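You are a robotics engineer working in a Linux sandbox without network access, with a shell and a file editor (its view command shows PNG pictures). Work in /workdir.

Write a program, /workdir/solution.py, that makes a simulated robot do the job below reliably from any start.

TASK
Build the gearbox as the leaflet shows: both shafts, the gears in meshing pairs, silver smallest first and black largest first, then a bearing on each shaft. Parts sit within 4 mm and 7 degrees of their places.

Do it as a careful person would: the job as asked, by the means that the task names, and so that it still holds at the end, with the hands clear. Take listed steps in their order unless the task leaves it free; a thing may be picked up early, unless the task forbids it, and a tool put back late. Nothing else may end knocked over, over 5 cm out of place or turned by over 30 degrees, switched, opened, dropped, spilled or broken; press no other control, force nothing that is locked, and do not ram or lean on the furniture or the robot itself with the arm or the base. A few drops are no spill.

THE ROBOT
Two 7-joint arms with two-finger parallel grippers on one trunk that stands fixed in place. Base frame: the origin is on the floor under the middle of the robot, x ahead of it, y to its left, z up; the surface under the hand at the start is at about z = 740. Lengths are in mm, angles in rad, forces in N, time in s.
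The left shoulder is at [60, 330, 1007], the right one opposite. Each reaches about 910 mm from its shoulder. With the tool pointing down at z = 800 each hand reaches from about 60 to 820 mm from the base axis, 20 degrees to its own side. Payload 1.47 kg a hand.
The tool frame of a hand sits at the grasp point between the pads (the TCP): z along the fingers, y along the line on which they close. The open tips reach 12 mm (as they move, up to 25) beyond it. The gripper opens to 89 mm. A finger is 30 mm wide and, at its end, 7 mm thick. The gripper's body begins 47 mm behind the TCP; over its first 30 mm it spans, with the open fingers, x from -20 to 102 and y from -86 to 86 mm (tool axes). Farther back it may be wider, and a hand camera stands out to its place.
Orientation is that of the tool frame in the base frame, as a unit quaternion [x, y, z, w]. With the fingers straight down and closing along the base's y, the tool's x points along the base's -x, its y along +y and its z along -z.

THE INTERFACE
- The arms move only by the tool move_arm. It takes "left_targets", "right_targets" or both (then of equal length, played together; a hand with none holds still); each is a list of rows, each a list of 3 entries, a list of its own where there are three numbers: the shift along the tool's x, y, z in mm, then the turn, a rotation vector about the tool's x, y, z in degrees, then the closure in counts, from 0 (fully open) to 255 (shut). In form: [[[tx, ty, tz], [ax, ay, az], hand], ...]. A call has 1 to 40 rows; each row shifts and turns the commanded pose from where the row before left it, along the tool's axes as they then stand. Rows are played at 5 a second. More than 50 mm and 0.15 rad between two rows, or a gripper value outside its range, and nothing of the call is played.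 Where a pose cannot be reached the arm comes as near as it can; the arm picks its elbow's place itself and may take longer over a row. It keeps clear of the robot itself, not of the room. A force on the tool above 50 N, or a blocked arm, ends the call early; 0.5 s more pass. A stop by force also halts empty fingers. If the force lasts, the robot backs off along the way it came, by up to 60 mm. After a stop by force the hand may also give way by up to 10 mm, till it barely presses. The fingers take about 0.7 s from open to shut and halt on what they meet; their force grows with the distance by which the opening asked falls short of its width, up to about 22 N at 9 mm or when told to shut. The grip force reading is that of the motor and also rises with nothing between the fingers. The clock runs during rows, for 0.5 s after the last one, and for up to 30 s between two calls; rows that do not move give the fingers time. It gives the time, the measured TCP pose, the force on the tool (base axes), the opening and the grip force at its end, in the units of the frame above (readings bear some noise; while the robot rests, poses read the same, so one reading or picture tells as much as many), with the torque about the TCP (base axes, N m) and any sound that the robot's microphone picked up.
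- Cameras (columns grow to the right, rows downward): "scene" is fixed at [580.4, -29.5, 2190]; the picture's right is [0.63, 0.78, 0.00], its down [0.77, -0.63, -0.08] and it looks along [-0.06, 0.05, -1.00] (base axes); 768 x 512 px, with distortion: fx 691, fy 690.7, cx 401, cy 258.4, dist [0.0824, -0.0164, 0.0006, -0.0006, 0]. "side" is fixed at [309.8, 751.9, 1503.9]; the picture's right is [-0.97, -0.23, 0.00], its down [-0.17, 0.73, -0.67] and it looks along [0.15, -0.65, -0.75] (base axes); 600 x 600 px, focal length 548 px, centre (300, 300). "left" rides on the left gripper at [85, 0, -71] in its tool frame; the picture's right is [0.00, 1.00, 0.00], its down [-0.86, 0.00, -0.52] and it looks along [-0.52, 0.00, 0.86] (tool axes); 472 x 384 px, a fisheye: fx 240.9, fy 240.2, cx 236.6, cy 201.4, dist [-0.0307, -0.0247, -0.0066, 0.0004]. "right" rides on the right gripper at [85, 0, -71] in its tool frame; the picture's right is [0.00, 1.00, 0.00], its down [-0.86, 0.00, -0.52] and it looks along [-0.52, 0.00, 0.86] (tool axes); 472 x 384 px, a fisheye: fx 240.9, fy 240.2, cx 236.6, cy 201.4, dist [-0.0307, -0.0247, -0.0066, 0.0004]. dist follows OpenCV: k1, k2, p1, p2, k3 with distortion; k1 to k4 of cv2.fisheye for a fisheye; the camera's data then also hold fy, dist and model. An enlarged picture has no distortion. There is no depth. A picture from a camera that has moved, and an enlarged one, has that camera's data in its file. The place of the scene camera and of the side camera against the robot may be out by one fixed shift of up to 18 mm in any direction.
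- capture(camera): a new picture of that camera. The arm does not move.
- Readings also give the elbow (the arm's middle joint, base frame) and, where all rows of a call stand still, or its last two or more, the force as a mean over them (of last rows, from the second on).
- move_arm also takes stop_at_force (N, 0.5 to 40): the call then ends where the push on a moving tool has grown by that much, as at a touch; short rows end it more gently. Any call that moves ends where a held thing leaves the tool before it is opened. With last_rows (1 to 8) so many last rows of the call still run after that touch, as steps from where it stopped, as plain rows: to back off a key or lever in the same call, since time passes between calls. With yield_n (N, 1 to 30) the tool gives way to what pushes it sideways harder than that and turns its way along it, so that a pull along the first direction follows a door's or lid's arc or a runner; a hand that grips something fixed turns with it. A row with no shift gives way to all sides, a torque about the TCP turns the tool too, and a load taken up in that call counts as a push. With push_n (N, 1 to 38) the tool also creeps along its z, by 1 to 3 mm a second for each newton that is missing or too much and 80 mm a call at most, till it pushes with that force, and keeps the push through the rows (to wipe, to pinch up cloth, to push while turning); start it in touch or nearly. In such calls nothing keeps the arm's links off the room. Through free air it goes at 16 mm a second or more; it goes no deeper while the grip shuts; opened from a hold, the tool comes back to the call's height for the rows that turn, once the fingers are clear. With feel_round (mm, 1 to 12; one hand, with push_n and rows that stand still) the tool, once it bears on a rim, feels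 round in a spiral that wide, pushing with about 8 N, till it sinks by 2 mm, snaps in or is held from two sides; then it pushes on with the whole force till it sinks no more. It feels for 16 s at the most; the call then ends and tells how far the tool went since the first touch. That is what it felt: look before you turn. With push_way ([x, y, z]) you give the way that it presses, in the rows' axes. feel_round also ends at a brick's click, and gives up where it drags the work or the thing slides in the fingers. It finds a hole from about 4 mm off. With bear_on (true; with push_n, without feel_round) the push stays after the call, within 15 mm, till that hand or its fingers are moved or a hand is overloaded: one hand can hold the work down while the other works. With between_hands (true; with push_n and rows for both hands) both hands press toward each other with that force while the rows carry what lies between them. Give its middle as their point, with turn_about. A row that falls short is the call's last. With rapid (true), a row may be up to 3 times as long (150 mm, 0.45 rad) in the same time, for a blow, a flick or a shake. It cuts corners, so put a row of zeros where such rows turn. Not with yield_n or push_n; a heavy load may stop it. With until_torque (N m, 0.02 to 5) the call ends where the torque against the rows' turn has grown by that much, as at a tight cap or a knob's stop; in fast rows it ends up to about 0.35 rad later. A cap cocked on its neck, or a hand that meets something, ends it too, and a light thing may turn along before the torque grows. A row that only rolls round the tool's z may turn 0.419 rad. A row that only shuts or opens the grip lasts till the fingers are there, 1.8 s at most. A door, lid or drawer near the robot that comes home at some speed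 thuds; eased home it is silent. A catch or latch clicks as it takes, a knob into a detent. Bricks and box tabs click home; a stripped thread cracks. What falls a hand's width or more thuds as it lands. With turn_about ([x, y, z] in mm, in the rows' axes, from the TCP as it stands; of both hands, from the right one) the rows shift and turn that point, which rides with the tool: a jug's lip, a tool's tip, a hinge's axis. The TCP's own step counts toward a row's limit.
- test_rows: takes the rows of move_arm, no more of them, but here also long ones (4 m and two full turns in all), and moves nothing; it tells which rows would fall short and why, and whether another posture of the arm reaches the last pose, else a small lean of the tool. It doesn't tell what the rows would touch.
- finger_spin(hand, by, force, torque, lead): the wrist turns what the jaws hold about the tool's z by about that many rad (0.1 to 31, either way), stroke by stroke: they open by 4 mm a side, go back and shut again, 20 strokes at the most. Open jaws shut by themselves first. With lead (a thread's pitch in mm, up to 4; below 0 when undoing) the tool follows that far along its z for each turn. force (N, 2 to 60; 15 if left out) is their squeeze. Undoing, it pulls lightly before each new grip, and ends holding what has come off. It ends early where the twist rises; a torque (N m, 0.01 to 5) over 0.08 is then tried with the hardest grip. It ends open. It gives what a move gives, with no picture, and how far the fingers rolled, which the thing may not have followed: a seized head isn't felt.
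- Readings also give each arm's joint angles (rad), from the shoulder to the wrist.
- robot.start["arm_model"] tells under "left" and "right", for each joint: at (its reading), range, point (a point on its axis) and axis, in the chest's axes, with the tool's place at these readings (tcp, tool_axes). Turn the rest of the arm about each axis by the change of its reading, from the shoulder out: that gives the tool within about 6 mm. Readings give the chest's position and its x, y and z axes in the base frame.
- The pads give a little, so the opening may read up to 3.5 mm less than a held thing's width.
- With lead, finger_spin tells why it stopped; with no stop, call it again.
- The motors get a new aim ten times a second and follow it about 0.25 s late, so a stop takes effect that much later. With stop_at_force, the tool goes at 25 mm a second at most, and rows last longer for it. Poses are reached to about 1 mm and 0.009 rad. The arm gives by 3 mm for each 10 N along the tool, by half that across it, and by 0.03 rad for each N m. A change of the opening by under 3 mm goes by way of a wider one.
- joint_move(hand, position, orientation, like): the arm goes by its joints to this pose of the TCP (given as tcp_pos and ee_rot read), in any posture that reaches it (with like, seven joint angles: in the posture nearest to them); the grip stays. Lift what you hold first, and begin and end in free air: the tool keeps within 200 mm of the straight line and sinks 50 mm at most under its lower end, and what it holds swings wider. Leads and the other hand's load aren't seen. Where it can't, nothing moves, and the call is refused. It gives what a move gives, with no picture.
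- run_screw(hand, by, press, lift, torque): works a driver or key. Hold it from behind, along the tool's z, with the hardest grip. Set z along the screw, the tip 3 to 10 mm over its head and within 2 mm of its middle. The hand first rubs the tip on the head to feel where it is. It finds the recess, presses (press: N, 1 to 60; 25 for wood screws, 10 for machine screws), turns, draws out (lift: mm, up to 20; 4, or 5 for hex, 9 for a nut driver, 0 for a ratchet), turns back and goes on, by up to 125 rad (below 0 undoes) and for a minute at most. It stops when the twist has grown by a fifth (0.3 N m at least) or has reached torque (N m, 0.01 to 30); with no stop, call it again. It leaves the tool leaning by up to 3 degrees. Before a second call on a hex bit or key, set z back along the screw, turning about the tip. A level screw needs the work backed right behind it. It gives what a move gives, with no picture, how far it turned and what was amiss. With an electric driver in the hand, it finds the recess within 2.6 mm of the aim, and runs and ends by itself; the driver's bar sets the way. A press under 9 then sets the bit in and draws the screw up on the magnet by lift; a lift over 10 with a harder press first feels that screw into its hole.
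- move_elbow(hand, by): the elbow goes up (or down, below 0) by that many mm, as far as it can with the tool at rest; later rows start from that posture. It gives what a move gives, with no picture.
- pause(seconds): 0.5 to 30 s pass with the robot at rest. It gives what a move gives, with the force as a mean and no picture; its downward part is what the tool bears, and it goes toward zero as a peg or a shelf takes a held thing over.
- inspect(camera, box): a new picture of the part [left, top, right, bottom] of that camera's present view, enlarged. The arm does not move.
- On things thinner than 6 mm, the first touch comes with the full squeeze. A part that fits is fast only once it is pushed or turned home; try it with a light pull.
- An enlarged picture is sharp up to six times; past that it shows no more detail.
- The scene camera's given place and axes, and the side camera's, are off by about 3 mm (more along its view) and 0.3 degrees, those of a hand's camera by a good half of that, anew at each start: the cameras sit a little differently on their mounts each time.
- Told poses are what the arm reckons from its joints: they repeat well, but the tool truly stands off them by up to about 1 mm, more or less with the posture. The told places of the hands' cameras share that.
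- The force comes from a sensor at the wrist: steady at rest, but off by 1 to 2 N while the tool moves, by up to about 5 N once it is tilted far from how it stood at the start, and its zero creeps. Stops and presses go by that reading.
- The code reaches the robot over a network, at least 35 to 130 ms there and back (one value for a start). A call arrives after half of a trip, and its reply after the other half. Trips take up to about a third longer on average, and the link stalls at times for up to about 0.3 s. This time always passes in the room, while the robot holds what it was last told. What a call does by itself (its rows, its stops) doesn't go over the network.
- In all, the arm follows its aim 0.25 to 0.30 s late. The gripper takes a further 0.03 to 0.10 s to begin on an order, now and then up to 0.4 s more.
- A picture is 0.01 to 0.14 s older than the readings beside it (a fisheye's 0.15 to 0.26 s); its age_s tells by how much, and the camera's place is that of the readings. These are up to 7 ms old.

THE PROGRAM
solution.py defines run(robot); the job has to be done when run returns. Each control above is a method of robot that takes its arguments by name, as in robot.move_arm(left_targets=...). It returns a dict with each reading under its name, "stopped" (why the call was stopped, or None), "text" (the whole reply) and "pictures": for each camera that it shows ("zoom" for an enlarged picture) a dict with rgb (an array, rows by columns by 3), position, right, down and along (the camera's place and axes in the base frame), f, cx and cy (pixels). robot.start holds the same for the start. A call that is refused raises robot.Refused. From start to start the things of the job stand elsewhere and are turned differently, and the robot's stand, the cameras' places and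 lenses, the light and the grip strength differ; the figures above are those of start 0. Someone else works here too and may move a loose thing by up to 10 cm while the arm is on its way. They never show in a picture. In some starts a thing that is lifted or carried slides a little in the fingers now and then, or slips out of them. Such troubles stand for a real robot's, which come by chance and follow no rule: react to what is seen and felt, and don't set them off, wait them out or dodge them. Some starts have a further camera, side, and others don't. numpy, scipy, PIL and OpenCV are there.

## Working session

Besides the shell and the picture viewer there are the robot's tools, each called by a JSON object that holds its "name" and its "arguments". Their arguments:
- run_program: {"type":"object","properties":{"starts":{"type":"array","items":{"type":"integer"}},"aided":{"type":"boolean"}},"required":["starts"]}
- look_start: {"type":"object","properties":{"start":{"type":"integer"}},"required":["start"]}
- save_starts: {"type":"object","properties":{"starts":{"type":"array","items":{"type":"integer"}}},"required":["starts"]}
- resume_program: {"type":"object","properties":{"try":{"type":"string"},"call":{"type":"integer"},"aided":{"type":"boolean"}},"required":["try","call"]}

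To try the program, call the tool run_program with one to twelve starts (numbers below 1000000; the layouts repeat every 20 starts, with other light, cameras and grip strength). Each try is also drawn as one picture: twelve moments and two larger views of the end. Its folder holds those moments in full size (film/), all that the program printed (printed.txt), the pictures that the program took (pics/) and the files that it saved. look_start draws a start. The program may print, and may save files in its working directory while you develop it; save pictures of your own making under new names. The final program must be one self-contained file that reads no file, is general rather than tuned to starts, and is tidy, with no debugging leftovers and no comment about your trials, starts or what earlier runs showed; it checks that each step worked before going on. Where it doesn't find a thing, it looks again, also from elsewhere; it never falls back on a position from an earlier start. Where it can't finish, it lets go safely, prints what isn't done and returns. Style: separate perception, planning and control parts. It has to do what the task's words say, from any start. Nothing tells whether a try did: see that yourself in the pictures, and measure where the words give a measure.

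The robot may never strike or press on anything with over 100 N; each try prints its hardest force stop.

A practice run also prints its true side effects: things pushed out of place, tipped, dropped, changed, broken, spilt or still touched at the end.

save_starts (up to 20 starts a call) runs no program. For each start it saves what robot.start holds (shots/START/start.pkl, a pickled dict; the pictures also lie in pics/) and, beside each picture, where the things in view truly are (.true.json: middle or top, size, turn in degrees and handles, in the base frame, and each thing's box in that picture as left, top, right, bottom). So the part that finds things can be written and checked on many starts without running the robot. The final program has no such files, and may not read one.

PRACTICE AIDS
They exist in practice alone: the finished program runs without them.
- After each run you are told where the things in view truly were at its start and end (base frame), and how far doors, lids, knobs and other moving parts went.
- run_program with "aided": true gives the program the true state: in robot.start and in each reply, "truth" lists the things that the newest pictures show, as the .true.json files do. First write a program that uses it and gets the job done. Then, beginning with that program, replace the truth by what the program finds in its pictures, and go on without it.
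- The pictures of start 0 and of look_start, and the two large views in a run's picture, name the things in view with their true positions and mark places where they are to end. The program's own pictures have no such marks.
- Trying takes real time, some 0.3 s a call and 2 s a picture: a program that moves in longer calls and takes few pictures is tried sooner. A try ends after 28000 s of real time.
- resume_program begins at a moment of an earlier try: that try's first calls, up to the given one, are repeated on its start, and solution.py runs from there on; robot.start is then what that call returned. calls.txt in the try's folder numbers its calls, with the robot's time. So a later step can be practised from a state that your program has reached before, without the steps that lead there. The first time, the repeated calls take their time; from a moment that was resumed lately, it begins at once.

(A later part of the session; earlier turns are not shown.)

```bash
cd /workdir; cat src/e_plan.py
```

```text
# =============================================================================
# Planning
# =============================================================================

DOWN = np.diag([-1.0, 1.0, -1.0])
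PALM = 47.0
FULL_OPENING = 89.0
TIP_GAP = 2.0
GRASP_ROOM = 16.0
TIGHT_ROOM = 8.0
LEANS = (0.0, 0.1, 0.2, 0.3, 0.42, 0.58, 0.8)
MOST_LEAN = 1.1
SET_DOWN_COST = 45.0
MAKESHIFT_COST = 70.0
APPROACH = 65.0
SHAFT_GRIP_DEPTH = 32.0
CARRY_Z = STACK_TOP + 16.0
LITTER_Z = 772.0
SKIM_CLIMB = 30.0


def tip_reach(opening):
    """How far the finger tips reach beyond the TCP; they move on arcs."""
    return np.sqrt(55.0 ** 2 - (opening / 2 - 8.94) ** 2) - 29.64


def hand_points(width, room):
    """Points on the fingers, the palm, the camera and the wrist, with the fingers that much wider than a part."""
    inner, outer, tip = width / 2, (width + room) / 2, tip_reach(width)
    return np.vstack([grid((-15, 15), (inner, outer + 7.5), tip, 6.0),
                      *(grid((-15, 15), (inner, outer + 7.5 + 0.15 * back), tip - back, 15.0) for back in (6.0, 12.0, 18.0, 25.0, 32.0)),
                      grid((-20, 20), (inner + 8.0, outer + 28.0), tip - 38.0, 10.0),
                      grid((-20, 20), (inner + 8.0, outer + 42.0), tip - 50.0, 12.0),
                      grid((-20, 20), (0, 86), -PALM, 10.0),
                      grid((26, 102), (0, 45), -PALM, 11.0),
                      grid((-38, 102), (0, 50), -PALM - 35.0, 25.0),
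                      *(circle(48.0, z, spacing=25.0)[:, :3] for z in (-120.0, -170.0, -220.0, -270.0))])


def post(place, radius, top):
    return wall(place, place, radius, top)


def wall(start, end, radius, top):
    """An obstacle: all that lies below top and within radius of a level line."""
    return [start[0], start[1], end[0], end[1], radius, top]


def gaps(points, obstacles):
    """For each point and obstacle, the level distance between them and the point's height above it."""
    obstacles = np.asarray(obstacles, float)
    along, offsets = obstacles[:, 2:4] - obstacles[:, :2], points[:, None, :2] - obstacles[:, :2]
    share = np.clip((offsets * along).sum(-1) / ((along ** 2).sum(-1) + 1e-9), 0.0, 1.0)
    level = np.linalg.norm(offsets - share[..., None] * along, axis=-1) - obstacles[:, 4]
    return level, points[:, 2:] - obstacles[:, 5]


def room_around(points, obstacles):
    return float(np.maximum(*gaps(points, obstacles)).min())


class Relief:
    """The obstacles about a place as maps of their height, widened by ever larger margins."""
    MARGINS = np.array([0.5, 1.2, 2.0, 3.0, 4.5, 7.0, 12.0, 25.0])
    CELL, CELLS = 0.7, 640

    def __init__(self, place, obstacles, floor=TABLE_Z):
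        self.corner = place[:2] - self.CELL * self.CELLS / 2
        layers = [np.full((self.CELLS, self.CELLS), floor - 0.5, np.float32) for _ in self.MARGINS]
        for *ends, radius, top in sorted(obstacles, key=lambda obstacle: obstacle[5]):
            start, end = np.rint((np.reshape(ends, (2, 2)) - self.corner) / self.CELL).astype(int).tolist()
            for layer, margin in zip(layers, self.MARGINS) if top > floor else ():
                cv2.line(layer, start, end, float(top), round(2 * (radius + margin) / self.CELL))
        self.heights, self.highest = np.stack(layers, -1), layers[-1].max()

    def shortfalls(self, points):
        """For sets of points, how much too low they are for each margin."""
        cells = np.clip(np.rint((points[..., :2] - self.corner) / self.CELL).astype(int), 0, self.CELLS - 1)
        return (self.heights[cells[..., 1], cells[..., 0]] + TIP_GAP - points[..., 2:]).max(-2, initial=0.0)

    def room(self, points):
        """The widest margin that sets of points keep, or 0."""
        return ((self.shortfalls(points) < 0.1) * self.MARGINS).max(-1)

    def clear(self, tool, points):
        """How far a tool with these points must be lifted to keep the usual margin, and its room then."""
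        lift = float(self.shortfalls(tool.apply(points))[2])
        return lift, float(self.room(tool.apply(points) + lift * UP))


def case_obstacles(case):
    corners = zip(((42, 14), (-2, 14), (-2, -14), (42, -14)), np.pi / 2 * np.arange(4))
    pocket = [[x, y, 0.0] + 38.0 * heading(start + step) for (x, y), start in corners
              for step in np.linspace(0.0, np.pi / 2, 7)]
    chamber = [[*CRANK_CENTRE, 0.0] + 49.0 * heading(angle) for angle in np.linspace(0.0, 2 * np.pi, 20, endpoint=False)]
    plate = [(-147.0, -67.0, 0.0), (103.0, -67.0, 0.0), (103.0, 67.0, 0.0), (-147.0, 67.0, 0.0)]
    obstacles = [post(case.apply([x, y, 0.0]), 7.0, RIM_Z) for x, y in BOLT_HOLES]
    for outline, top in ((pocket, RIM_Z), (chamber, RIM_Z), (plate, BOARD_Z)):
        outline = case.apply(outline)
        obstacles += [wall(start, end, 3.0, top) for start, end in zip(outline, np.roll(outline, 1, axis=0))]
    spine = case.apply([(*CRANK_CENTRE, 0.0), (36.0, 0.0, 0.0)])
    return obstacles + [wall(*spine, 47.0, SEAT_Z - 0.5), wall(*spine, 62.0, BOARD_Z)]


def leaflet_obstacles(leaflet):
    depth, height = LEAFLET_TOP
    return [wall(*leaflet.apply([(x, side * LEAFLET_HALF_WIDTH, 0.0) for side in (-1, 1)]), 0.1 * x + 4.0,
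                 TABLE_Z + height * min(1.0, (1.1 * x + 7.0) / depth) + 2.0) for x in np.geomspace(40.0, 220.0, 14) - 40.0]


def part_obstacles(kind, pose):
    if isinstance(kind, Shaft):
        spine = np.linspace(*pose.apply(kind.ends[::-1]), 1 + int(10.0 * np.sin(pose.tilt)))
        return [post(point, 7.5 if kind.black else 6.0, point[2] + COLLAR_RADIUS * np.sin(pose.tilt)) for point in spine]
    return [post(pose.place, kind.radius, pose.place[2] + kind.radius * np.sin(pose.tilt) + 5.0)]


@dataclass
class Bench:
    """What is known about the things on the bench."""
    case: Pose = None
    leaflet: Pose = None
    holders: list = field(default_factory=list)
    loose: list = field(default_factory=list)
    built: dict = field(default_factory=dict)

    def obstacles(self, but=None):
        """All that is in the way, but for the part that is to be gripped."""
        obstacles = case_obstacles(self.case) if self.case else [post([0.0, 0.0], 0.0, TABLE_Z)]
        obstacles += leaflet_obstacles(self.leaflet) if self.leaflet else []
        obstacles += [post(holder, 24.0, HOLDER_Z) for holder in self.holders]
        parts = [(part.kind, part.pose) for part in self.loose if part.kind and not (but and part.coincides(but))]
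        parts += [(step.kind, Pose(step.place_in(self.case))) for step in self.built]
        return obstacles + [obstacle for part in parts for obstacle in part_obstacles(*part)]

    def bare_seats(self):
        return [step.seat for step in STEPS[:2] if step not in self.built]

    def wanted(self):
        return list(dict.fromkeys(step.kind for step in STEPS if step not in self.built))

    def in_case(self, point, margin=0.0):
        x, y, _ = self.case.local(point)
        return -140.0 - margin < x < 83.0 + margin and abs(y) < 55.0 + margin

    def hollows(self):
        """The middles of the case's gear pocket and of its crank chamber."""
        return self.case.apply([(x, 0.0, 15.0) for x in (SEAT_SPACING / 2, CRANK_CENTRE[0])])

    def floors(self, point):
        """The heights at which something may rest at this place, the lowest first."""
        if not self.in_case(point):
            return [TABLE_Z, BOARD_Z]
        return [SEAT_Z, RIM_Z] + sorted({step.z + rise for step in self.built if step in STEPS[2:] for rise in (5.0, 7.0)})

    def is_fitted(self, part):
        return any(type(step.kind) is type(part.kind) and np.linalg.norm(step.place_in(self.case) - part.pose.place) < 8.0
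                   for step in self.built)

    def could_lie(self, part):
        """Whether a loose part can be there: not under a floor, not in the air, and not where another part is."""
        kind, pose = part.kind, part.pose
        foot, lowest = min(pose.apply(kind.ends), key=lambda end: end[2]), kind.lowest_z(pose)
        socket = min(SHAFT_FOOT, 1.2 / (pose.tilt + 0.01)) if isinstance(kind, Shaft) else 1.0
        on_holder = any(flat_distance(foot, holder) < 12.0 for holder in self.holders)
        floor = SEAT_Z - socket if self.in_case(foot, -15.0) else HOLDER_Z - socket if on_holder else TABLE_Z
        skin = np.vstack([circle(kind.radius, z, spacing=6.0)[:, :3] for z in np.linspace(*kind.ends[:, 2], 12)])
        borne = lowest < HOLDER_Z + 3.0 or room_around(pose.apply(skin), self.obstacles(but=part)) < 6.0
        others = [other for other in self.loose if other.kind not in (None, kind)]
        return lowest > floor - 3.0 and borne and not self.is_fitted(part) and not any(map(part.coincides, others))

    def on_leaflet(self, view, point):
        if self.leaflet is None:
            return False
        x, y, _ = self.leaflet.local(view.slide(point, TABLE_Z))
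        return x > 0.0 and abs(y) < LEAFLET_HALF_WIDTH

    def belongs_to_fixtures(self, view, point):
        """Whether what is seen at this point is the leaflet, a bearing of the case or a fitted part."""
        centres = [self.case.apply([x, 0.0, 0.0]) for x in (CRANK_CENTRE[0], 0.0, SEAT_SPACING)]
        centres += [self.case.apply([x, y, RIM_Z - SEAT_Z]) for x, y in BOLT_HOLES]
        centres += [step.place_in(self.case) + step.kind.top * UP for step in self.built]
        return self.on_leaflet(view, point) or any(flat_distance(view.slide(point, at[2]), at) < 10.0 for at in centres)

    def note(self, parts, centre, radius):
        """Takes what was just seen about a place instead of what was thought to be there."""
        self.loose = parts + [old for old in self.loose
                              if flat_distance(old.middle, centre) > radius and not any(map(old.coincides, parts))]

    def leads(self, kind):
        """The sightings that may be the part: its own, then those that no other missing part accounts for."""
        def promise(part):
            missing = sum(step.kind is part.kind for step in STEPS if step not in self.built)
            better = sum(other.kind is part.kind and other.score > part.score for other in self.loose)
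            return 3.0 + part.score if part.kind is kind else -part.score if better < missing else part.score

        return sorted((part for part in self.loose if part.kind is kind or not part.close_up), key=promise, reverse=True)


def shunning(options, tried, weight):
    """Poses with costs, made dearer where they resemble poses that have been tried."""
    return [(cost + weight * sum(np.exp(-(mismatch(pose, old) / 60.0) ** 2) for old in tried), pose) for cost, pose in options]


def floor_under(part, floors):
    return max([floor for floor in floors if floor < part.kind.lowest_z(part.pose) + 3.0], default=TABLE_Z)


def ledge_under(part, floor):
    """The edge on which a leaning wheel rests, a little lower than it is: the fingers may come down to it."""
    uphill = -unit(part.pose.axis * [1.0, 1.0, 0.0])
    underside = part.pose.apply(part.kind.ends[0])
    top = floor + BOARD_Z - TABLE_Z
    run = np.clip((top - underside[2]) / np.tan(part.pose.tilt), -part.kind.radius, part.kind.radius)
    middle, across = underside + (run + 42.0) * uphill, 60.0 * np.cross(UP, uphill)
    return wall(middle - across, middle + across, 40.0, top - 1.0)


@dataclass
class Grasp(Pose):
    """A pose of the tool, the width of what it grips there, and by how much more the fingers open first."""
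    width: float = 0.0
    room: float = 0.0


def grips_across(kind, pose, makeshift=False):
    """Ways to close the fingers across a part's axis, a gear with a pad on two teeth.

    Each gives the tool's axes, a point, the most and the least that the tips may pass it, and a cost.
    A makeshift grip takes a shaft by its very top, and a wheel by no more than its upper edge.
    """
    teeth = getattr(kind, "teeth", 0)
    if teeth and not makeshift:
        angles = np.pi / 2 + np.pi / teeth * np.arange(1, 2 * teeth + 1, 1 if teeth % 2 else 2)
    else:
        angles = np.radians(np.arange(0, 360, 10)) + (bearing_of(UP @ pose.axes) if pose.tilt > 0.05 else 0.0)
    for angle in angles:
        square = pose.axes @ yawed(angle) @ DOWN
        upright = np.arctan2(-square[2, 0], -square[2, 2])
        for pitch in {0.0, *(round(upright + lean, 2) for lean in np.outer(LEANS, [-1.0, 1.0]).ravel())}:
            axes, slant = square @ turn([0.0, pitch, 0.0]), abs(np.sin(pitch))
            cost = 15.0 * abs(axes[2, 1]) + 25.0 * min(abs(pitch), kind.most_pitch) + MAKESHIFT_COST * makeshift
            least = kind.top - 6.5 + 3.0 * slant
            if isinstance(kind, Shaft):
                depth = 16.0 if makeshift else SHAFT_GRIP_DEPTH + 12.0 * slant
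                yield axes, pose.apply((kind.top - depth) * UP), (24.0, 2.5), cost
            elif makeshift:
                yield axes, pose.place - 7.0 * np.sin(2 * pitch) * axes[:, 0], (least, -1.5 - 0.45 * kind.radius * slant), cost
            else:
                yield axes, pose.place, (kind.top - TIP_GAP + 5.0 * slant, least), cost


def grips_by_faces(kind, pose):
    """Ways to pinch the upper edge of a leaning wheel by its two faces, given as grips_across does."""
    level = unit(np.cross(UP, pose.axis))
    for side in (-1.0, 1.0):
        square = np.column_stack([side * level, side * pose.axis, np.cross(level, pose.axis)])
        for roll in (0.0, -0.2, 0.2, -0.4, 0.4):
            for pitch in (0.0, -0.3, 0.3, -0.6, 0.6):
                axes = square @ turn([0.0, pitch, 0.0])
                point = pose.place - (kind.radius - 5.0) * axes[:, 2]
                yield turn(roll * level) @ axes, point, (13.0, 2.5), 15.0 + 30.0 * abs(roll)


def plan_grasps(part, floor, obstacles, roughness):
    """Grasps for a part, each with a cost."""
    kind, pose = part.kind, part.pose
    wheel, leaning = isinstance(kind, Wheel), pose.tilt > 0.05
    relief = Relief(pose.place, obstacles + ([ledge_under(part, floor)] if leaning and wheel else []), floor)
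    grips = [(2 * kind.radius, grips_across(kind, pose))]
    grips += [(2 * kind.radius - 3.0 * wheel, grips_across(kind, pose, makeshift=True))] * leaning
    grips += [(FACE_WIDTH, grips_by_faces(kind, pose))] * (wheel and leaning)
    doubt = 0.0 if roughness is None else 10.0 if wheel and leaning else 60.0 if wheel or leaning else 0.0
    most_shift = 12 if wheel else 8 if leaning else 0
    shifts = np.arange(-most_shift, most_shift + 1, 2.0)[:, None]
    lacks, grasps = np.linspace(0.0, 1.0, 8), []
    for width, ways in grips:
        tip, hands = tip_reach(width), [(room, hand_points(width, room)) for room in (GRASP_ROOM, TIGHT_ROOM)]
        pads = grid((-17, 17), (width / 2 - 4.0, (width + GRASP_ROOM) / 2 + 10.0), tip, 3.0)
        for axes, point, (most, least), cost in ways:
            if -axes[2, 2] < np.cos(MOST_LEAN):
                continue
            places = point + shifts[..., None] * axes[:, 0] + np.outer(most + lacks * (least - most) - tip, axes[:, 2])
            costs = cost - 8.0 * axes[2, 2] + 8.0 + 13.0 * lacks + 0.05 * shifts ** 2 + 0.2 * abs(shifts)
            for room, hand in hands:
                hand = hand @ axes.T
                free = relief.room(places[:, :, None] + hand[hand[:, 2] + places[..., 2].min() < relief.highest + TIP_GAP])
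                totals = costs + 0.8 * (GRASP_ROOM - room) + 20.0 / (free + 1e-9)
                options = [(total.min(), place[total.argmin()]) for total, place in zip(totals, places) if total.min() < 1e3]
                if options:
                    if doubt:
                        options = [(total + doubt * roughness(place + pads @ axes.T), place) for total, place in options]
                    total, place = min(options, key=lambda option: option[0])
                    if relief.room(hand[::3] + place - APPROACH * axes[:, 2]) > 4.0:
                        grasps.append((total, Grasp(place, axes, width, room)))
                if free.max(1).min() > 4.0:
                    break
    return grasps


def way_out(part, bench):
    """The direction in which to lift a part: a wheel that leans away from the gears may reach under them."""
    uphill, outward = -part.pose.axis * [1.0, 1.0, 0.0], part.middle - bench.hollows()[0]
    if isinstance(part.kind, Shaft) or not bench.in_case(part.middle) or part.pose.tilt < 0.3 or uphill @ outward < 0.0:
        return UP
    slope = min(part.pose.tilt + 0.26, np.pi / 2)
    return np.cos(slope) * unit(uphill) + np.sin(slope) * UP


def way_to_open(part, obstacles, roughness):
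    """The level direction, across a lying shaft, in which the ground is freer."""
    across, spine = unit(np.cross(UP, part.pose.axis)), np.linspace(*part.pose.apply(part.kind.ends), 12)

    def crowding(way):
        ground = at_height(way, 0.0) * np.arange(15.0, 60.0, 4.0)[:, None, None] + spine - COLLAR_RADIUS * UP
        ground = ground.reshape(-1, 3)
        return roughness(ground) + np.mean(gaps(ground, obstacles)[0].min(1) < 0.0)

    return min((across, -across), key=crowding)


def plan_presses(part, way, obstacles):
    """Poses, each with a cost, in which the shut fingers' tips bear on a lying shaft that is to be rolled this way."""
    points, presses = hand_points(0.0, 0.0), []
    for along in (-10.0, 0.0, 10.0):
        crest = part.middle + along * part.pose.axis + part.kind.radius_at(part.kind.middle[2]) * UP
        for yaw in bearing_of(way) + np.array([0.0, np.pi]):
            tool = Pose(crest + 6.0 * way + tip_reach(0.0) * UP, yawed(yaw) @ DOWN)
            room = room_around(tool.apply(points), obstacles)
            if room > -3.0:
                presses.append((20.0 / (room + 4.0) + 0.3 * abs(along), tool))
    return presses


def is_pinched(held):
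    return abs(held.axis[1]) > 0.7


def between_pads(held):
    """A part's pose in the tool once the pads have drawn it midway between them and square to them."""
    axis = held.axis * ([0.0, 1.0, 0.0] if is_pinched(held) else [1.0, 0.0, 1.0])
    return Pose(held.place * [1.0, 0.0, 1.0], turn(rotation_between(held.axis, unit(axis))) @ held.axes)


def meshing_turns(step, bench):
    """The turns about its axis that a part may have in its place."""
    if step.kind not in BLACK_GEARS:
        return bench.case.yaw + np.radians(np.arange(0, 360, 10))
    mate = STEPS[STEPS.index(step) - 1]
    teeth, between = step.kind.teeth, bench.case.yaw
    first = between + np.pi + (np.pi - mate.kind.teeth * (bench.built[mate].yaw - between)) / teeth
    return first + 2 * np.pi / teeth * np.arange(teeth)


def plan_fits(step, held, bench, relief):
    """Tool poses at which to let go of a part held at this pose in the tool, each with a cost.

    Where the palm would meet a shaft's top, the part is let go higher up and slides the rest of the way.
    """
    if -held.axis[2] < np.cos(step.kind.most_pitch):
        return []
    place, points = step.place_in(bench.case), hand_points(2 * step.kind.radius, TIGHT_ROOM)
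    outward = bench.case.axes[:, 0] * (2 * step.seat - 1)
    most_lift, fits = 7.0 if isinstance(step.kind, Shaft) else min(32.0, STACK_TOP - 18.0 - step.z), []
    for angle in meshing_turns(step, bench):
        tool = Pose(place + 0.3 * UP, yawed(angle)) * held.inverse()
        lift, room = relief.clear(tool, points)
        if room and lift < most_lift:
            fits.append((0.7 * lift + 20.0 / room - 3.0 * tool.axes[:, 0] @ outward, tool.moved(lift * UP)))
    return fits


def with_fitting(grasps, part, step, bench, strain):
    """The grasps, made dearer by the strain of fitting the part from them, or by having to lay it down first."""
    relief, extras = Relief(bench.case.place, bench.obstacles(but=part)), {}
    for cost, grasp in grasps:
        held = between_pads(grasp.inverse() * part.pose)
        hold = tuple(np.rint([*(held.place / 5.0), *(held.axis * 12.0)]))
        if hold not in extras:
            extras[hold] = min([SET_DOWN_COST] + [strain(pose) for _, pose in plan_fits(step, held, bench, relief)])
        yield cost + extras[hold], grasp


def entry_depth(step, part_pose):
    """How far a part at this pose has gone onto its shaft or into its seat."""
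    return SEAT_Z + (SHAFTS[step.seat].top if isinstance(step.kind, Wheel) else 0.0) - step.kind.lowest_z(part_pose)


def plan_set_downs(kind, held, spot, obstacles):
    """Tool poses, each with a cost, that lay a held part on the table at a free spot, as flat as may be."""
    width, hinge = (FACE_WIDTH, np.eye(3)[0]) if is_pinched(held) else (2 * kind.radius, np.eye(3)[1])
    points, relief, downs = hand_points(width, GRASP_ROOM), Relief(spot, obstacles), []
    for yaw in np.radians(np.arange(0, 360, 20)):
        for lean in np.linspace(-0.8, 0.8, 9):
            tool = Pose(np.zeros(3), yawed(yaw) @ DOWN @ turn(lean * hinge))
            part = tool * held
            tool = tool.moved(at_height(spot - part.apply(kind.middle), TABLE_Z - kind.lowest_z(part)))
            lift, room = relief.clear(tool, points)
            askew = np.pi / 2 - part.tilt if isinstance(kind, Shaft) else part.tilt
            downs.append((20.0 / (room + 0.1) + lift + 20.0 * askew + 5.0 * abs(lean), tool.moved(lift * UP)))
    return downs


def plan_hovers(place, obstacles, aside, shoulder):
    """Poses, each with a cost, from which the hand's camera looks down at what lies under place.

    aside: how much farther out the camera is to stand, for a more slanting view. Leaning the wrist
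    toward the shoulder or away from it lets the arm look at far and near places.
    """
    points, hovers = hand_points(FULL_OPENING, 0.0)[::2], []
    hinge = unit(np.cross(place - shoulder, UP))
    for back, lean in ((0.0, 0.0), (50.0, 0.0), (0.0, 0.2), (0.0, 0.4), (0.0, -0.2)):
        for yaw in np.radians(np.arange(0, 360, 15)):
            tool = Pose(place - [back, 0.0, 0.0] - aside * heading(yaw), yawed(yaw) @ DOWN).swung(place - 100.0 * UP, lean * hinge)
            room = room_around(tool.apply(points), obstacles)
            if room > 10.0:
                hovers.append((20.0 / room + back * (0.1 + 0.2 * np.cos(yaw)) ** 2 + 0.1 * back + 30.0 * abs(lean), tool))
    return hovers


def lean_and_yaw(tool):
    lean = rotation_between(UP, -tool.axis)
    return lean, bearing_of((turn(-lean) @ tool.axes @ DOWN)[:, 0])


def sweep(start, end, roll=None, stride=45.0):
    """Poses at even steps along the straight way, the hand turning about the vertical by roll."""
    (lean, yaw), (end_lean, end_yaw) = lean_and_yaw(start), lean_and_yaw(end)
    roll = wrap(end_yaw - yaw) if roll is None else roll
    swing = abs(roll) + np.linalg.norm(end_lean - lean)
    count = int(np.ceil(max(np.linalg.norm(end.place - start.place) / stride, swing / 0.14) - 1e-6))
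    return [Pose(start.place + share * (end.place - start.place),
                 turn(lean + share * (end_lean - lean)) @ yawed(yaw + share * roll) @ DOWN)
            for share in np.arange(1, count + 1) / max(count, 1)]


def skim(poses, points_at, obstacles, ends):
    """A level way lowered to just over what lies under it, though not under the heights of its two ends."""
    spare = []
    for pose in poses:
        points = points_at(pose)
        level, above = gaps(points, obstacles)
        spare.append(above[level < 25.0].min(initial=points[:, 2].min() - LITTER_Z) - 10.0)
    rows = np.arange(len(poses))
    sinks = (spare + SKIM_CLIMB * np.maximum(abs(rows[:, None] - rows) - 1, 0)).min(1)
    for row, end in zip((0, rows[-1]), ends):
        sinks = np.minimum(sinks, poses[row].place[2] - end.place[2] + SKIM_CLIMB * abs(rows - row))
    return [pose.moved(-max(sink, 0.0) * UP) for pose, sink in zip(poses, sinks)]


def plan_route(start, end, roll, obstacles, load=None, held=None):
    """Up, across and down; higher, or by way of a line nearer to the robot, if something is in the way.

    A load is carried low, so that it has not far to fall.
    """
    if mismatch(Pose(at_height(start.place, end.place[2]), start.axes), end) < 12.0:
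        return sweep(start, end)
    hand, height, routes = hand_points(FULL_OPENING, 0.0)[::4], CARRY_Z + 25.0, []
    if load:
        rims = held.apply(np.vstack([circle(radius, z, spacing=10.0)[:, :3] for radius, z in load.outline]))
        height = max(height, *(CARRY_Z - (held.apply(load.ends) @ pose.axes[2]).min() for pose in (start, end)))

    def points_at(pose):
        return np.vstack([pose.apply(hand), pose.apply(rims) - (load.most_slide - 6.0) * UP]) if load else pose.apply(hand)

    for back, higher in ((0.0, 0.0), (0.0, 40.0), (60.0, 0.0), (60.0, 40.0), (120.0, 40.0), (200.0, 40.0)):
        rise, fall = (Pose(at_height(pose.place, max(height + higher, pose.place[2])), pose.axes) for pose in (start, end))
        first, last = rise.moved([-back, 0.0, 0.0]), fall.moved([-back, 0.0, 0.0])
        across = sweep(rise, first) + sweep(first, last, roll) + sweep(last, fall)
        room = min((room_around(points_at(pose), obstacles) for pose in across[:-1]), default=np.inf)
        routes.append((min(room, 12.0) - 0.01 * (back + higher), [rise] + across))
        if room > 12.0:
            break
    across = best_of(routes)[1]
    corners = [start, *(skim(across, points_at, obstacles, (start, end)) if load else across), end]
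    return [pose for leg in zip(corners, corners[1:]) for pose in sweep(*leg, stride=48.0)]
```

```bash
cd /workdir; kill 10265 10267; cat src/g_job.py
```

```text
AREA = (np.array([160.0, -700.0]), np.array([820.0, 700.0]))
LOOK_Z = 905.0
SEARCH_Z = 1010.0
FARTHEST_LOOK = 810.0
SEARCH_RADIUS = 62.0
SLANTING = 45.0
SURE = 0.33
LIKELY = 0.26
ATTEMPTS = 14
GRIP_ATTEMPTS = 5
ROLLING_STROKES = (18.0, 40.0)
PROBES = [(0.0, 0.0), (0.0, 0.0), (2.5, 0.0), (-2.5, 0.0), (1.2, 2.2), (-1.2, -2.2), (-1.2, 2.2), (1.2, -2.2),
          (5.0, 0.0), (-5.0, 0.0)]


class Job:
    """Carries out the leaflet's steps, looking before and after each."""

    def __init__(self, robot):
        self.robot, self.bench = robot, Bench()
        self.arms = [Arm(robot, "left"), Arm(robot, "right")]
        self.scene_shift, self.first_tones = None, None
        self.step, self.tried, self.unreached, self.eluded = STEPS[0], [], [], []

    # ---- The arms ----

    def park_arms(self, but=None):
        for arm in self.arms:
            if arm is not but and not arm.parked:
                arm.park(self.bench.obstacles())

    def take_arm(self, arm):
        """Makes this the one arm that works over the bench."""
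        self.park_arms(but=arm)
        self.arm = arm
        if arm.mount is None:
            self.calibrate_camera()

    def hover(self, place, z, unlike=(), aside=0.0):
        """Brings the camera over a place, if possible to a pose unlike the given ones."""
        arm, obstacles = self.arm, self.bench.obstacles()
        if arm.load is None:
            arm.set_opening(FULL_OPENING)
        hovers = shunning(plan_hovers(at_height(place, z), obstacles, aside, arm.shoulder), unlike, 15.0)
        arm.travel(arm.choose(hovers, obstacles, wrist_limit=2.6), obstacles)
        arm.raise_elbow()

    def arms_for(self, place):
        """The arms that get to a place, the one that best takes a part from there to its seat first."""
        def cost(arm):
            ends = place, self.step.place_in(self.bench.case)
            failures = sum(failed is arm and flat_distance(where, end) < 40.0 for failed, where in self.unreached for end in ends)
            strain = sum(arm.strain(Pose(end, DOWN)) for end in ends)
            return 25.0 * failures + strain + 1.6 * arm.parked - 0.01 * arm.sign * place[1]

        return sorted((arm for arm in self.arms if flat_distance(place, arm.shoulder) < FARTHEST_LOOK), key=cost)

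    def hover_with_either_arm(self, place, z, aside=0.0):
        """Returns whether an arm got there."""
        for arm in self.arms_for(place):
            self.take_arm(arm)
            try:
                self.hover(place, z, self.tried, aside)
                return True
            except OutOfReach:
                self.unreached.append((arm, place))
        return False

    def calibrate_camera(self):
        """Finds how the working hand's camera sits, from views of the case at three turns of the wrist."""
        arm, middle, views, poses = self.arm, self.bench.case.apply([-20.0, 0.0, 0.0]), [], []
        while len(views) < 3:
            self.hover(middle, LOOK_Z + 25.0, poses)
            views.append(arm.look_wide())
            poses.append(arm.aim)
        result = calibrate(views, middle[:2], self.bench.bare_seats())
        if result is None:
            raise Setback(f"the {arm.side} hand's camera did not make out the case")
        arm.mount, self.bench.case = result

    # ---- Finding things ----

    def scene_views(self):
        """The scene camera's whole picture, and enlarged tiles of the working area."""
        whole = View(self.robot.capture(camera="scene")["pictures"]["scene"])
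        area = whole.project(Map([], *AREA, BOARD_Z, 20.0).points.reshape(-1, 3))
        views, size = [whole], np.rint(whole.size * 0.375)
        for corner in [np.rint((whole.size - size) * [x, y]) for x in (0.0, 0.5, 1.0) for y in (0.0, 0.5, 1.0)]:
            if np.all((area > corner + 20) & (area < corner + size - 20), axis=1).sum() > 20:
                box = [int(value) for value in (*corner, *(corner + size))]
                views.append(View(self.robot.inspect(camera="scene", box=box)["pictures"]["zoom"]))
        return views

    def survey(self):
        """Looks over the whole bench with the arms out of the way. Returns where it has changed since the first look."""
        self.park_arms()
        views, bench, reach = self.scene_views(), self.bench, (AREA[0], AREA[1] + [200.0, 0.0])
        case = find_case(views, *AREA, bench.bare_seats())
        if self.scene_shift is None:
            if case is None:
                raise Setback("the case is not to be seen")
            bench.case, bench.leaflet = case, find_leaflet(views[0], *reach)
            self.take_arm(min(self.arms, key=lambda arm: arm.strain(Pose(case.place, DOWN))))
            self.scene_shift = bench.case.place - case.place
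        elif case and flat_distance(case.place + self.scene_shift, bench.case.place) > 12.0:
            bench.case = Pose(at_height(case.place + self.scene_shift, SEAT_Z), case.axes)
        for view in views:
            view.camera = view.camera.moved(self.scene_shift)
        bench.leaflet = find_leaflet(views[0], *reach) or bench.leaflet
        chart = Map(views, *AREA, BOARD_Z + 10.0)
        if self.first_tones is None:
            self.first_tones = chart.tones
        changes = [Sighting(None, Pose(point), 1.0 + score) for point, score in find_changes(self.first_tones, chart, 8)
                   if not bench.on_leaflet(views[0], point)]
        bench.loose = self.parts_on(chart, 30) + changes
        return changes

    def parts_on(self, chart, count):
        """What the most striking spots on a map are."""
        bench, parts = self.bench, []
        spots = [spot for spot in find_spots(chart, 4 * count) if not bench.belongs_to_fixtures(spot[1], spot[0])]
        for point, view, ringed, salience in spots[:count]:
            floors = bench.floors(view.slide(point, SEAT_Z + 10.0))
            part = identify(view, point, bench.wanted(), floors, 3.5 if ringed > 0.45 else 9.0)
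            if part.score >= SURE and not bench.is_fitted(part):
                parts.append(settled(view, part, floors))
            elif salience > 0.6 and floors[0] == TABLE_Z:
                parts.append(Sighting(None, Pose(point), 0.3 * salience))
        return distinct(parts)

    def examine(self, lead, kind):
        """Looks for a part at a lead, from close above. Returns the part and the picture if it lies just there."""
        bench, place, radius = self.bench, lead.middle, 45.0 + 0.8 * kind.extent
        if not self.hover_with_either_arm(place, max(LOOK_Z, place[2] + 120.0)):
            bench.loose.remove(lead)
            return None
        view = self.arm.look_at(place, radius)
        parts = self.parts_on(Map([view], place - radius, place + radius, lead.pose.place[2] + 6.0, 0.7), 3)
        again = see_again(view, lead, 8.0) if lead.kind else None
        if again and again.score >= SURE and not bench.is_fitted(again):
            parts.append(settled(view, again, bench.floors(again.middle)))
        parts = [replace(part, close_up=True) for part in distinct(parts) if part.kind]
        bench.note(parts, place, 25.0)
        for part in parts:
            if part.kind is kind and flat_distance(part.middle, place) < 25.0:
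                awkward = bench.in_case(part.middle) or part.pose.tilt > 0.6
                return awkward and self.search_closely(kind, part.middle) or (part, view)
        self.tried.append(self.arm.aim)
        return None

    def examine_leads(self, kind, doubtful):
        """Yields what comes of a look at each sighting of the part, and at so many doubtful leads."""
        for looks in range(doubtful + 4):
            for lead in [lead for lead in self.bench.leads(kind) if lead.kind is kind or looks < doubtful][:1]:
                yield self.examine(lead, kind)

    def search_closely(self, kind, place, sides=4):
        """Looks at a place from several sides for a part in any attitude. Returns the part and a picture, if it is there."""
        bench, z, views, poses = self.bench, max(LOOK_Z + 10.0, place[2] + 110.0), [], []
        if not self.hover_with_either_arm(place, z, SLANTING):
            return None
        while len(views) < sides:
            if views:
                self.hover(place, z, poses, SLANTING)
            views.append(self.arm.look_at(place, SEARCH_RADIUS + 0.7 * kind.extent))
            poses.append(self.arm.aim)
        heights = bench.floors(place)[0] + 5.0, max(place[2], RIM_Z if bench.in_case(place, 50.0) else BOARD_Z) + 45.0
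        parts = []
        for view in views:
            guesses = [guess for guess in hunt(view, kind, place, SEARCH_RADIUS, heights) if not bench.is_fitted(guess)]
            parts += [triangulate(views, view, guess) for guess in guesses[:20]]
        part = max(filter(bench.could_lie, parts), key=lambda part: part.score, default=None)
        if part is None or part.score < kind.proof:
            self.tried.append(poses[0])
            return None
        bench.note([part], part.middle, 25.0)
        return part, max(views, key=lambda view: edge_score(view, kind, part.pose))

    def look_around(self, place):
        """Searches the bench about a place with a hand's camera."""
        if self.hover_with_either_arm(place, SEARCH_Z):
            views = [self.arm.look_at(at_height(place, BOARD_Z) + [x, y, 0.0], 95.0) for x in (-70, 70) for y in (-70, 70)]
            self.bench.note(self.parts_on(Map(views, place - 150.0, place + 150.0, BOARD_Z + 10.0), 10), place, 120.0)

    def searches(self, kind):
        """Ever wider searches for a part. Yields what comes of each close look."""
        bench = self.bench
        expected = [lead.middle for lead in bench.leads(kind) if lead.kind is kind][:1]
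        yield from self.examine_leads(kind, 0 if expected else 4)
        for place in expected:
            self.look_around(place)
            yield from self.examine_leads(kind, 0)
            hollows = sorted(bench.hollows(), key=lambda hollow: flat_distance(hollow, place))
            for spot in [place] * (not bench.in_case(place)) + hollows * bool(bench.in_case(place, 40.0)):
                yield self.search_closely(kind, spot)
        changes = self.survey()
        yield from self.examine_leads(kind, 5)
        for change in changes:
            if not any(part.kind and part.coincides(change) for part in bench.loose):
                yield self.search_closely(kind, change.middle)
        for hollow in bench.hollows():
            yield self.search_closely(kind, hollow, 8)
        yield from self.examine_leads(kind, 10)
        places = [np.array([x, y, BOARD_Z]) for x in (330.0, 580.0) for y in np.arange(-500.0, 501.0, 250.0)]
        for place in sorted(places, key=lambda place: flat_distance(place, (expected + [bench.case.place])[0])):
            self.look_around(place)
            yield from self.examine_leads(kind, 1)

    def find(self, kind):
        """The part as seen from close above, and the picture of it. What keeps eluding the fingers is passed over."""
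        for part, view in filter(None, self.searches(kind)):
            if sum(map(part.coincides, self.eluded)) < GRIP_ATTEMPTS:
                return part, view
            self.bench.note([], part.middle, 10.0)
        raise Failure(f"the {kind.name} is nowhere to be found where the fingers can take it")

    def find_case_again(self):
        bench, view = self.bench, self.arm.look_wide()
        edges = case_edges(bench.bare_seats())
        case, share = refine([(view, edges)], bench.case, [2.0, 2.0, 0.5, 0.0, 0.0, 0.01], (3, 2, 1.5, 1.5))
        if share < 0.4:
            case = find_case([view], bench.case.place - 220.0, bench.case.place + 220.0, bench.bare_seats())
        if case is None:
            raise Setback("the case is not where it was")
        bench.case = Pose(at_height(case.place, SEAT_Z), case.axes)

    # ---- Handling ----

    def approach(self, part, view):
        """Brings the open fingers to just short of a part. Returns the grasp and the part as last seen."""
        arm, bench, kind = self.arm, self.bench, part.kind
        floors, obstacles = bench.floors(part.middle), bench.obstacles(but=part)
        floor = floor_under(part, floors)
        roughness = open_ground(view, part.middle, 45.0 + 0.6 * kind.extent, floor, part)

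        def in_front(grasp):
            return mismatch(arm.aim, grasp.moved(-APPROACH * grasp.axis)) < 12.0

        for looks in range(4):
            grasps = plan_grasps(part, floor, obstacles, None if bench.in_case(part.middle) else roughness)
            if not grasps:
                raise Setback(f"the fingers have no room at the {kind.name}")
            grasps = shunning(with_fitting(grasps, part, self.step, bench, arm.strain), self.tried, 12.0)
            grasps = [(cost - 5.0 * in_front(pose), pose) for cost, pose in grasps]
            grasp = arm.choose(grasps, bench.obstacles(), APPROACH)
            arm.set_opening(grasp.width + grasp.room)
            if looks and in_front(grasp):
                return grasp, part
            arm.travel(grasp.moved(-APPROACH * grasp.axis), bench.obstacles())
            if part.fallen:
                return grasp, part
            view = arm.look_at_part(kind, part.pose)
            part = settled(view, see_again(view, part, 6.0), floors)
            if part.score < SURE:
                break
        self.tried.append(grasp)
        raise Setback(f"the {kind.name} does not lie as it was seen")

    def pick(self, part, view):
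        arm, bench, kind = self.arm, self.bench, part.kind
        try:
            grasp, seen = self.approach(part, view)
        except OutOfReach:
            self.unreached.append((arm, part.middle))
            raise
        self.tried += [grasp, grasp * Pose(np.zeros(3), yawed(np.pi))]
        left = APPROACH
        for force in (5.0, 7.0, 7.0):
            if left > 30.0:
                legs = (left - 8.0, 4.0), (16.0, 5.0), (0.0, 3.0)
                left = arm.feel_to(*[(grasp.moved(-back * grasp.axis), stride) for back, stride in legs], force=force)
        if left > 3.0:
            raise Setback(f"the fingers met something on the way to the {kind.name}")
        if arm.reading["stopped"]:
            arm.move_to(arm.aim.moved(-1.5 * grasp.axis))
        arm.grip(kind, grasp.width)
        del self.tried[-2:], self.eluded[-1]
        arm.held = between_pads(arm.pose.inverse() * seen.pose)
        bench.note([], part.middle, 10.0)
        if isinstance(kind, Shaft) and abs(seen.pose.place[2] - HOLDER_Z) < 1.0:
            bench.holders.append(seen.pose.place)
        if seen.fallen:
            arm.feel_to((arm.aim.moved(12.0 * way_out(seen, bench)), 3.0), force=10.0)
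        arm.move_to(arm.aim.moved(30.0 * UP))

    def roll_out(self, part, view):
        """Rolls a lying shaft into the open under the tips of the shut fingers."""
        arm, obstacles = self.arm, self.bench.obstacles(but=part)
        way = way_to_open(part, obstacles, open_ground(view, part.middle, 80.0, TABLE_Z, part))
        press = arm.choose(plan_presses(part, way, obstacles), self.bench.obstacles())
        arm.set_opening(0.0)
        arm.travel(press.moved(30.0 * UP), self.bench.obstacles())
        for stroke in ROLLING_STROKES:
            arm.feel_to((press.moved(UP), 3.0), force=4.0)
            arm.wipe(stroke * way, 4.0)
            arm.move([arm.aim.moved(10.0 * UP), press.moved(10.0 * UP)])
        self.bench.note([replace(part, pose=part.pose.moved(0.55 * sum(ROLLING_STROKES) * way))], part.middle, 10.0)

    def measure_held(self):
        arm, kind = self.arm, self.arm.load
        view = arm.look_at_part(kind, arm.pose * arm.held, kind.most_slide)
        part = see_held(view, arm.pose, kind, arm.held)
        if part.score >= LIKELY:
            arm.held = arm.pose.inverse() * (tooth_phase(view, part) if kind in BLACK_GEARS else part.pose)

    def bring_over(self, step):
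        """Carries the held part to above its place. Returns the tool's pose for letting go."""
        arm, obstacles = self.arm, self.bench.obstacles()
        fits = plan_fits(step, arm.held, self.bench, Relief(self.bench.case.place, obstacles))
        if not fits:
            raise Setback(f"the {step.kind.name} has to be laid down and gripped anew")
        goal = arm.choose(fits, obstacles)
        rise = max(entry_depth(step, goal * arm.held) + step.kind.most_slide + 6.0, LOOK_Z - goal.place[2])
        arm.travel(goal.moved(rise * UP), obstacles)
        return goal

    def push_home(self, step, goal):
        """Lowers the held part onto its shaft or into its seat. Returns whether it is far enough in to be let go."""
        arm, kind, depth = self.arm, step.kind, entry_depth(step, goal * self.arm.held)
        if arm.feel_to((goal.moved((depth + 5.0) * UP), 5.0), force=6.0) > 2.5:
            return False
        arm.anchor(arm.held.apply(kind.ends[0]))
        legs = [(depth + 2.0, 2.0), (depth - 6.0, 2.0), (min(13.0, depth - 6.0), 5.0), (0.0, 2.5)]
        left = arm.feel_to(*[(goal.moved(rise * UP), stride) for rise, stride in legs], force=8.0)

        def on_teeth():
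            return kind in BLACK_GEARS and left > 3.0 and (arm.aim * arm.held).place[2] < step.z + FACE_WIDTH + 3.0

        for _ in range(2):
            if 3.0 < left < depth - (5.0 if isinstance(kind, Shaft) else 12.0) and not on_teeth():
                left = arm.feel_to((goal, 2.0), force=15.0)
        for share in (0.3, -0.3, 0.5):
            if on_teeth():
                turned = goal.swung((goal * arm.held).place, share * 2 * np.pi / kind.teeth * UP)
                arm.move(sweep(arm.aim, arm.aim.moved(3.0 * UP)) + [turned.moved((left + 3.0) * UP)])
                left = arm.feel_to((turned, 2.0), force=8.0)
        return depth - left >= 12.0

    def fit(self, step):
        """Puts the held part in its place and lets go. After a miss it measures again and aims a little aside."""
        arm = self.arm
        for x, y in PROBES:
            if self.bring_over(step).tilt < 0.45:
                self.find_case_again()
            self.measure_held()
            goal = self.bring_over(step)
            if self.push_home(step, goal.moved(yawed(lean_and_yaw(goal)[1]) @ [x, y, 0.0])):
                arm.release(TIGHT_ROOM)
                arm.move_to(Pose(at_height(arm.aim.place, max(LOOK_Z, step.z + 95.0)), arm.aim.axes))
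                return
        raise Setback(f"the {step.kind.name} did not go into its place")

    def check(self, step):
        """Looks at the step's seat from above. Notes the part as built, or as loose if it sits too high."""
        arm, bench, kind = self.arm, self.bench, step.kind
        self.hover(step.place_in(bench.case), max(LOOK_Z, step.z + 95.0), self.tried)
        self.find_case_again()
        place = step.place_in(bench.case)
        view = arm.look_at_part(kind, Pose(place + 14.0 * UP), 14.0)
        part = see_fitted(view, step, bench.case)
        if part.score >= LIKELY and np.linalg.norm(part.pose.place - place) < 3.5:
            bench.built[step] = tooth_phase(view, part) if kind in SILVER_GEARS else part.pose
            bench.note([], place, 10.0)
            return True
        if part.score >= LIKELY:
            bench.note([replace(part, score=1.5)], place, 10.0)
        self.tried.append(arm.aim)
        return False

    def set_down(self):
        """Lays the held part on a free spot of the bench and lets go."""
        arm, bench, kind, obstacles = self.arm, self.bench, self.arm.load, self.bench.obstacles()
        area = at_height(bench.case.place + [-20.0, 230.0 * arm.sign, 0.0], BOARD_Z + 2.0)
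        self.hover(area, SEARCH_Z)
        roughness = open_ground(arm.look_at(area, 130.0), area, 130.0, BOARD_Z)
        patch = grid((-42, 42), (0, 42), 0.0, 3.0)
        spot = min(grid((-80, 80), (0, 80), 0.0, 10.0) + area,
                   key=lambda spot: roughness(spot + patch) + 0.5 / max(1.0, room_around(spot[None], obstacles) - 45.0))
        goal = arm.choose(plan_set_downs(kind, arm.held, spot, obstacles), obstacles)
        arm.travel(goal.moved((kind.most_slide + 20.0) * UP), obstacles)
        arm.feel_to((goal.moved(-3.0 * UP), 3.0), force=4.0)
        bench.loose.append(Sighting(kind, Pose(spot), 1.0))
        arm.release(GRASP_ROOM)

    def free_hand(self):
        arm = self.arm
        if arm.load:
            self.set_down()
        elif arm.closure == SHUT:
            arm.release(TIGHT_ROOM)
        arm.withdraw(LOOK_Z)

    # ---- The steps ----

    def recover(self, step, setback):
        """Frees the hand. A part that got away is looked for in its place, if that is near, and then under the hand."""
        bench, place = self.bench, self.arm.aim.place
        if isinstance(setback, OutOfReach) and self.arm.load:
            self.unreached.append((self.arm, step.place_in(bench.case)))
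        self.free_hand()
        if isinstance(setback, Lost) and not (bench.in_case(place, 40.0) and self.check(step)):
            bench.loose.append(Sighting(step.kind, Pose(at_height(place, bench.floors(place)[0] + 7.0)), 1.0))

    def fetch_and_fit(self, step):
        part, view = self.find(step.kind)
        if np.linalg.norm(part.pose.place - step.place_in(self.bench.case)) < 7.0 and self.check(step):
            return
        failures = sum(map(part.coincides, self.eluded))
        self.eluded.append(part)
        if failures % 2 and isinstance(step.kind, Shaft) and part.pose.tilt > 1.3 and not self.bench.in_case(part.middle):
            self.roll_out(part, view)
            raise Setback(f"the {step.kind.name} had to be rolled into the open")
        self.pick(part, view)
        self.fit(step)
        if not self.check(step):
            raise Lost(f"the {step.kind.name} does not sit in its place")

    def carry_out(self, step):
        self.step, self.tried, self.unreached, self.eluded, setback = step, [], [], [], None
        for _ in range(ATTEMPTS):
            try:
                if setback:
                    self.recover(step, setback)
                if step not in self.bench.built:
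                    self.fetch_and_fit(step)
                return
            except (Setback, self.robot.Refused) as trouble:
                print(f"{step}: {trouble}")
                setback = trouble
        raise Failure(f"the {step.kind.name} could not be fitted")

    def build(self):
        for step in STEPS:
            self.carry_out(step)


def run(robot):
    job = Job(robot)
    for stage in (job.build, job.free_hand, job.park_arms):
        try:
            stage()
        except (Failure, Setback, robot.Refused) as trouble:
            print(f"Stopped: {trouble}")
    missing = [str(step) for step in STEPS if step not in job.bench.built]
    print("Not done: " + ", ".join(missing) if missing else "The gearbox is built.")bash: kill: (10265) - No such process
bash: kill: (10267) - No such process
```

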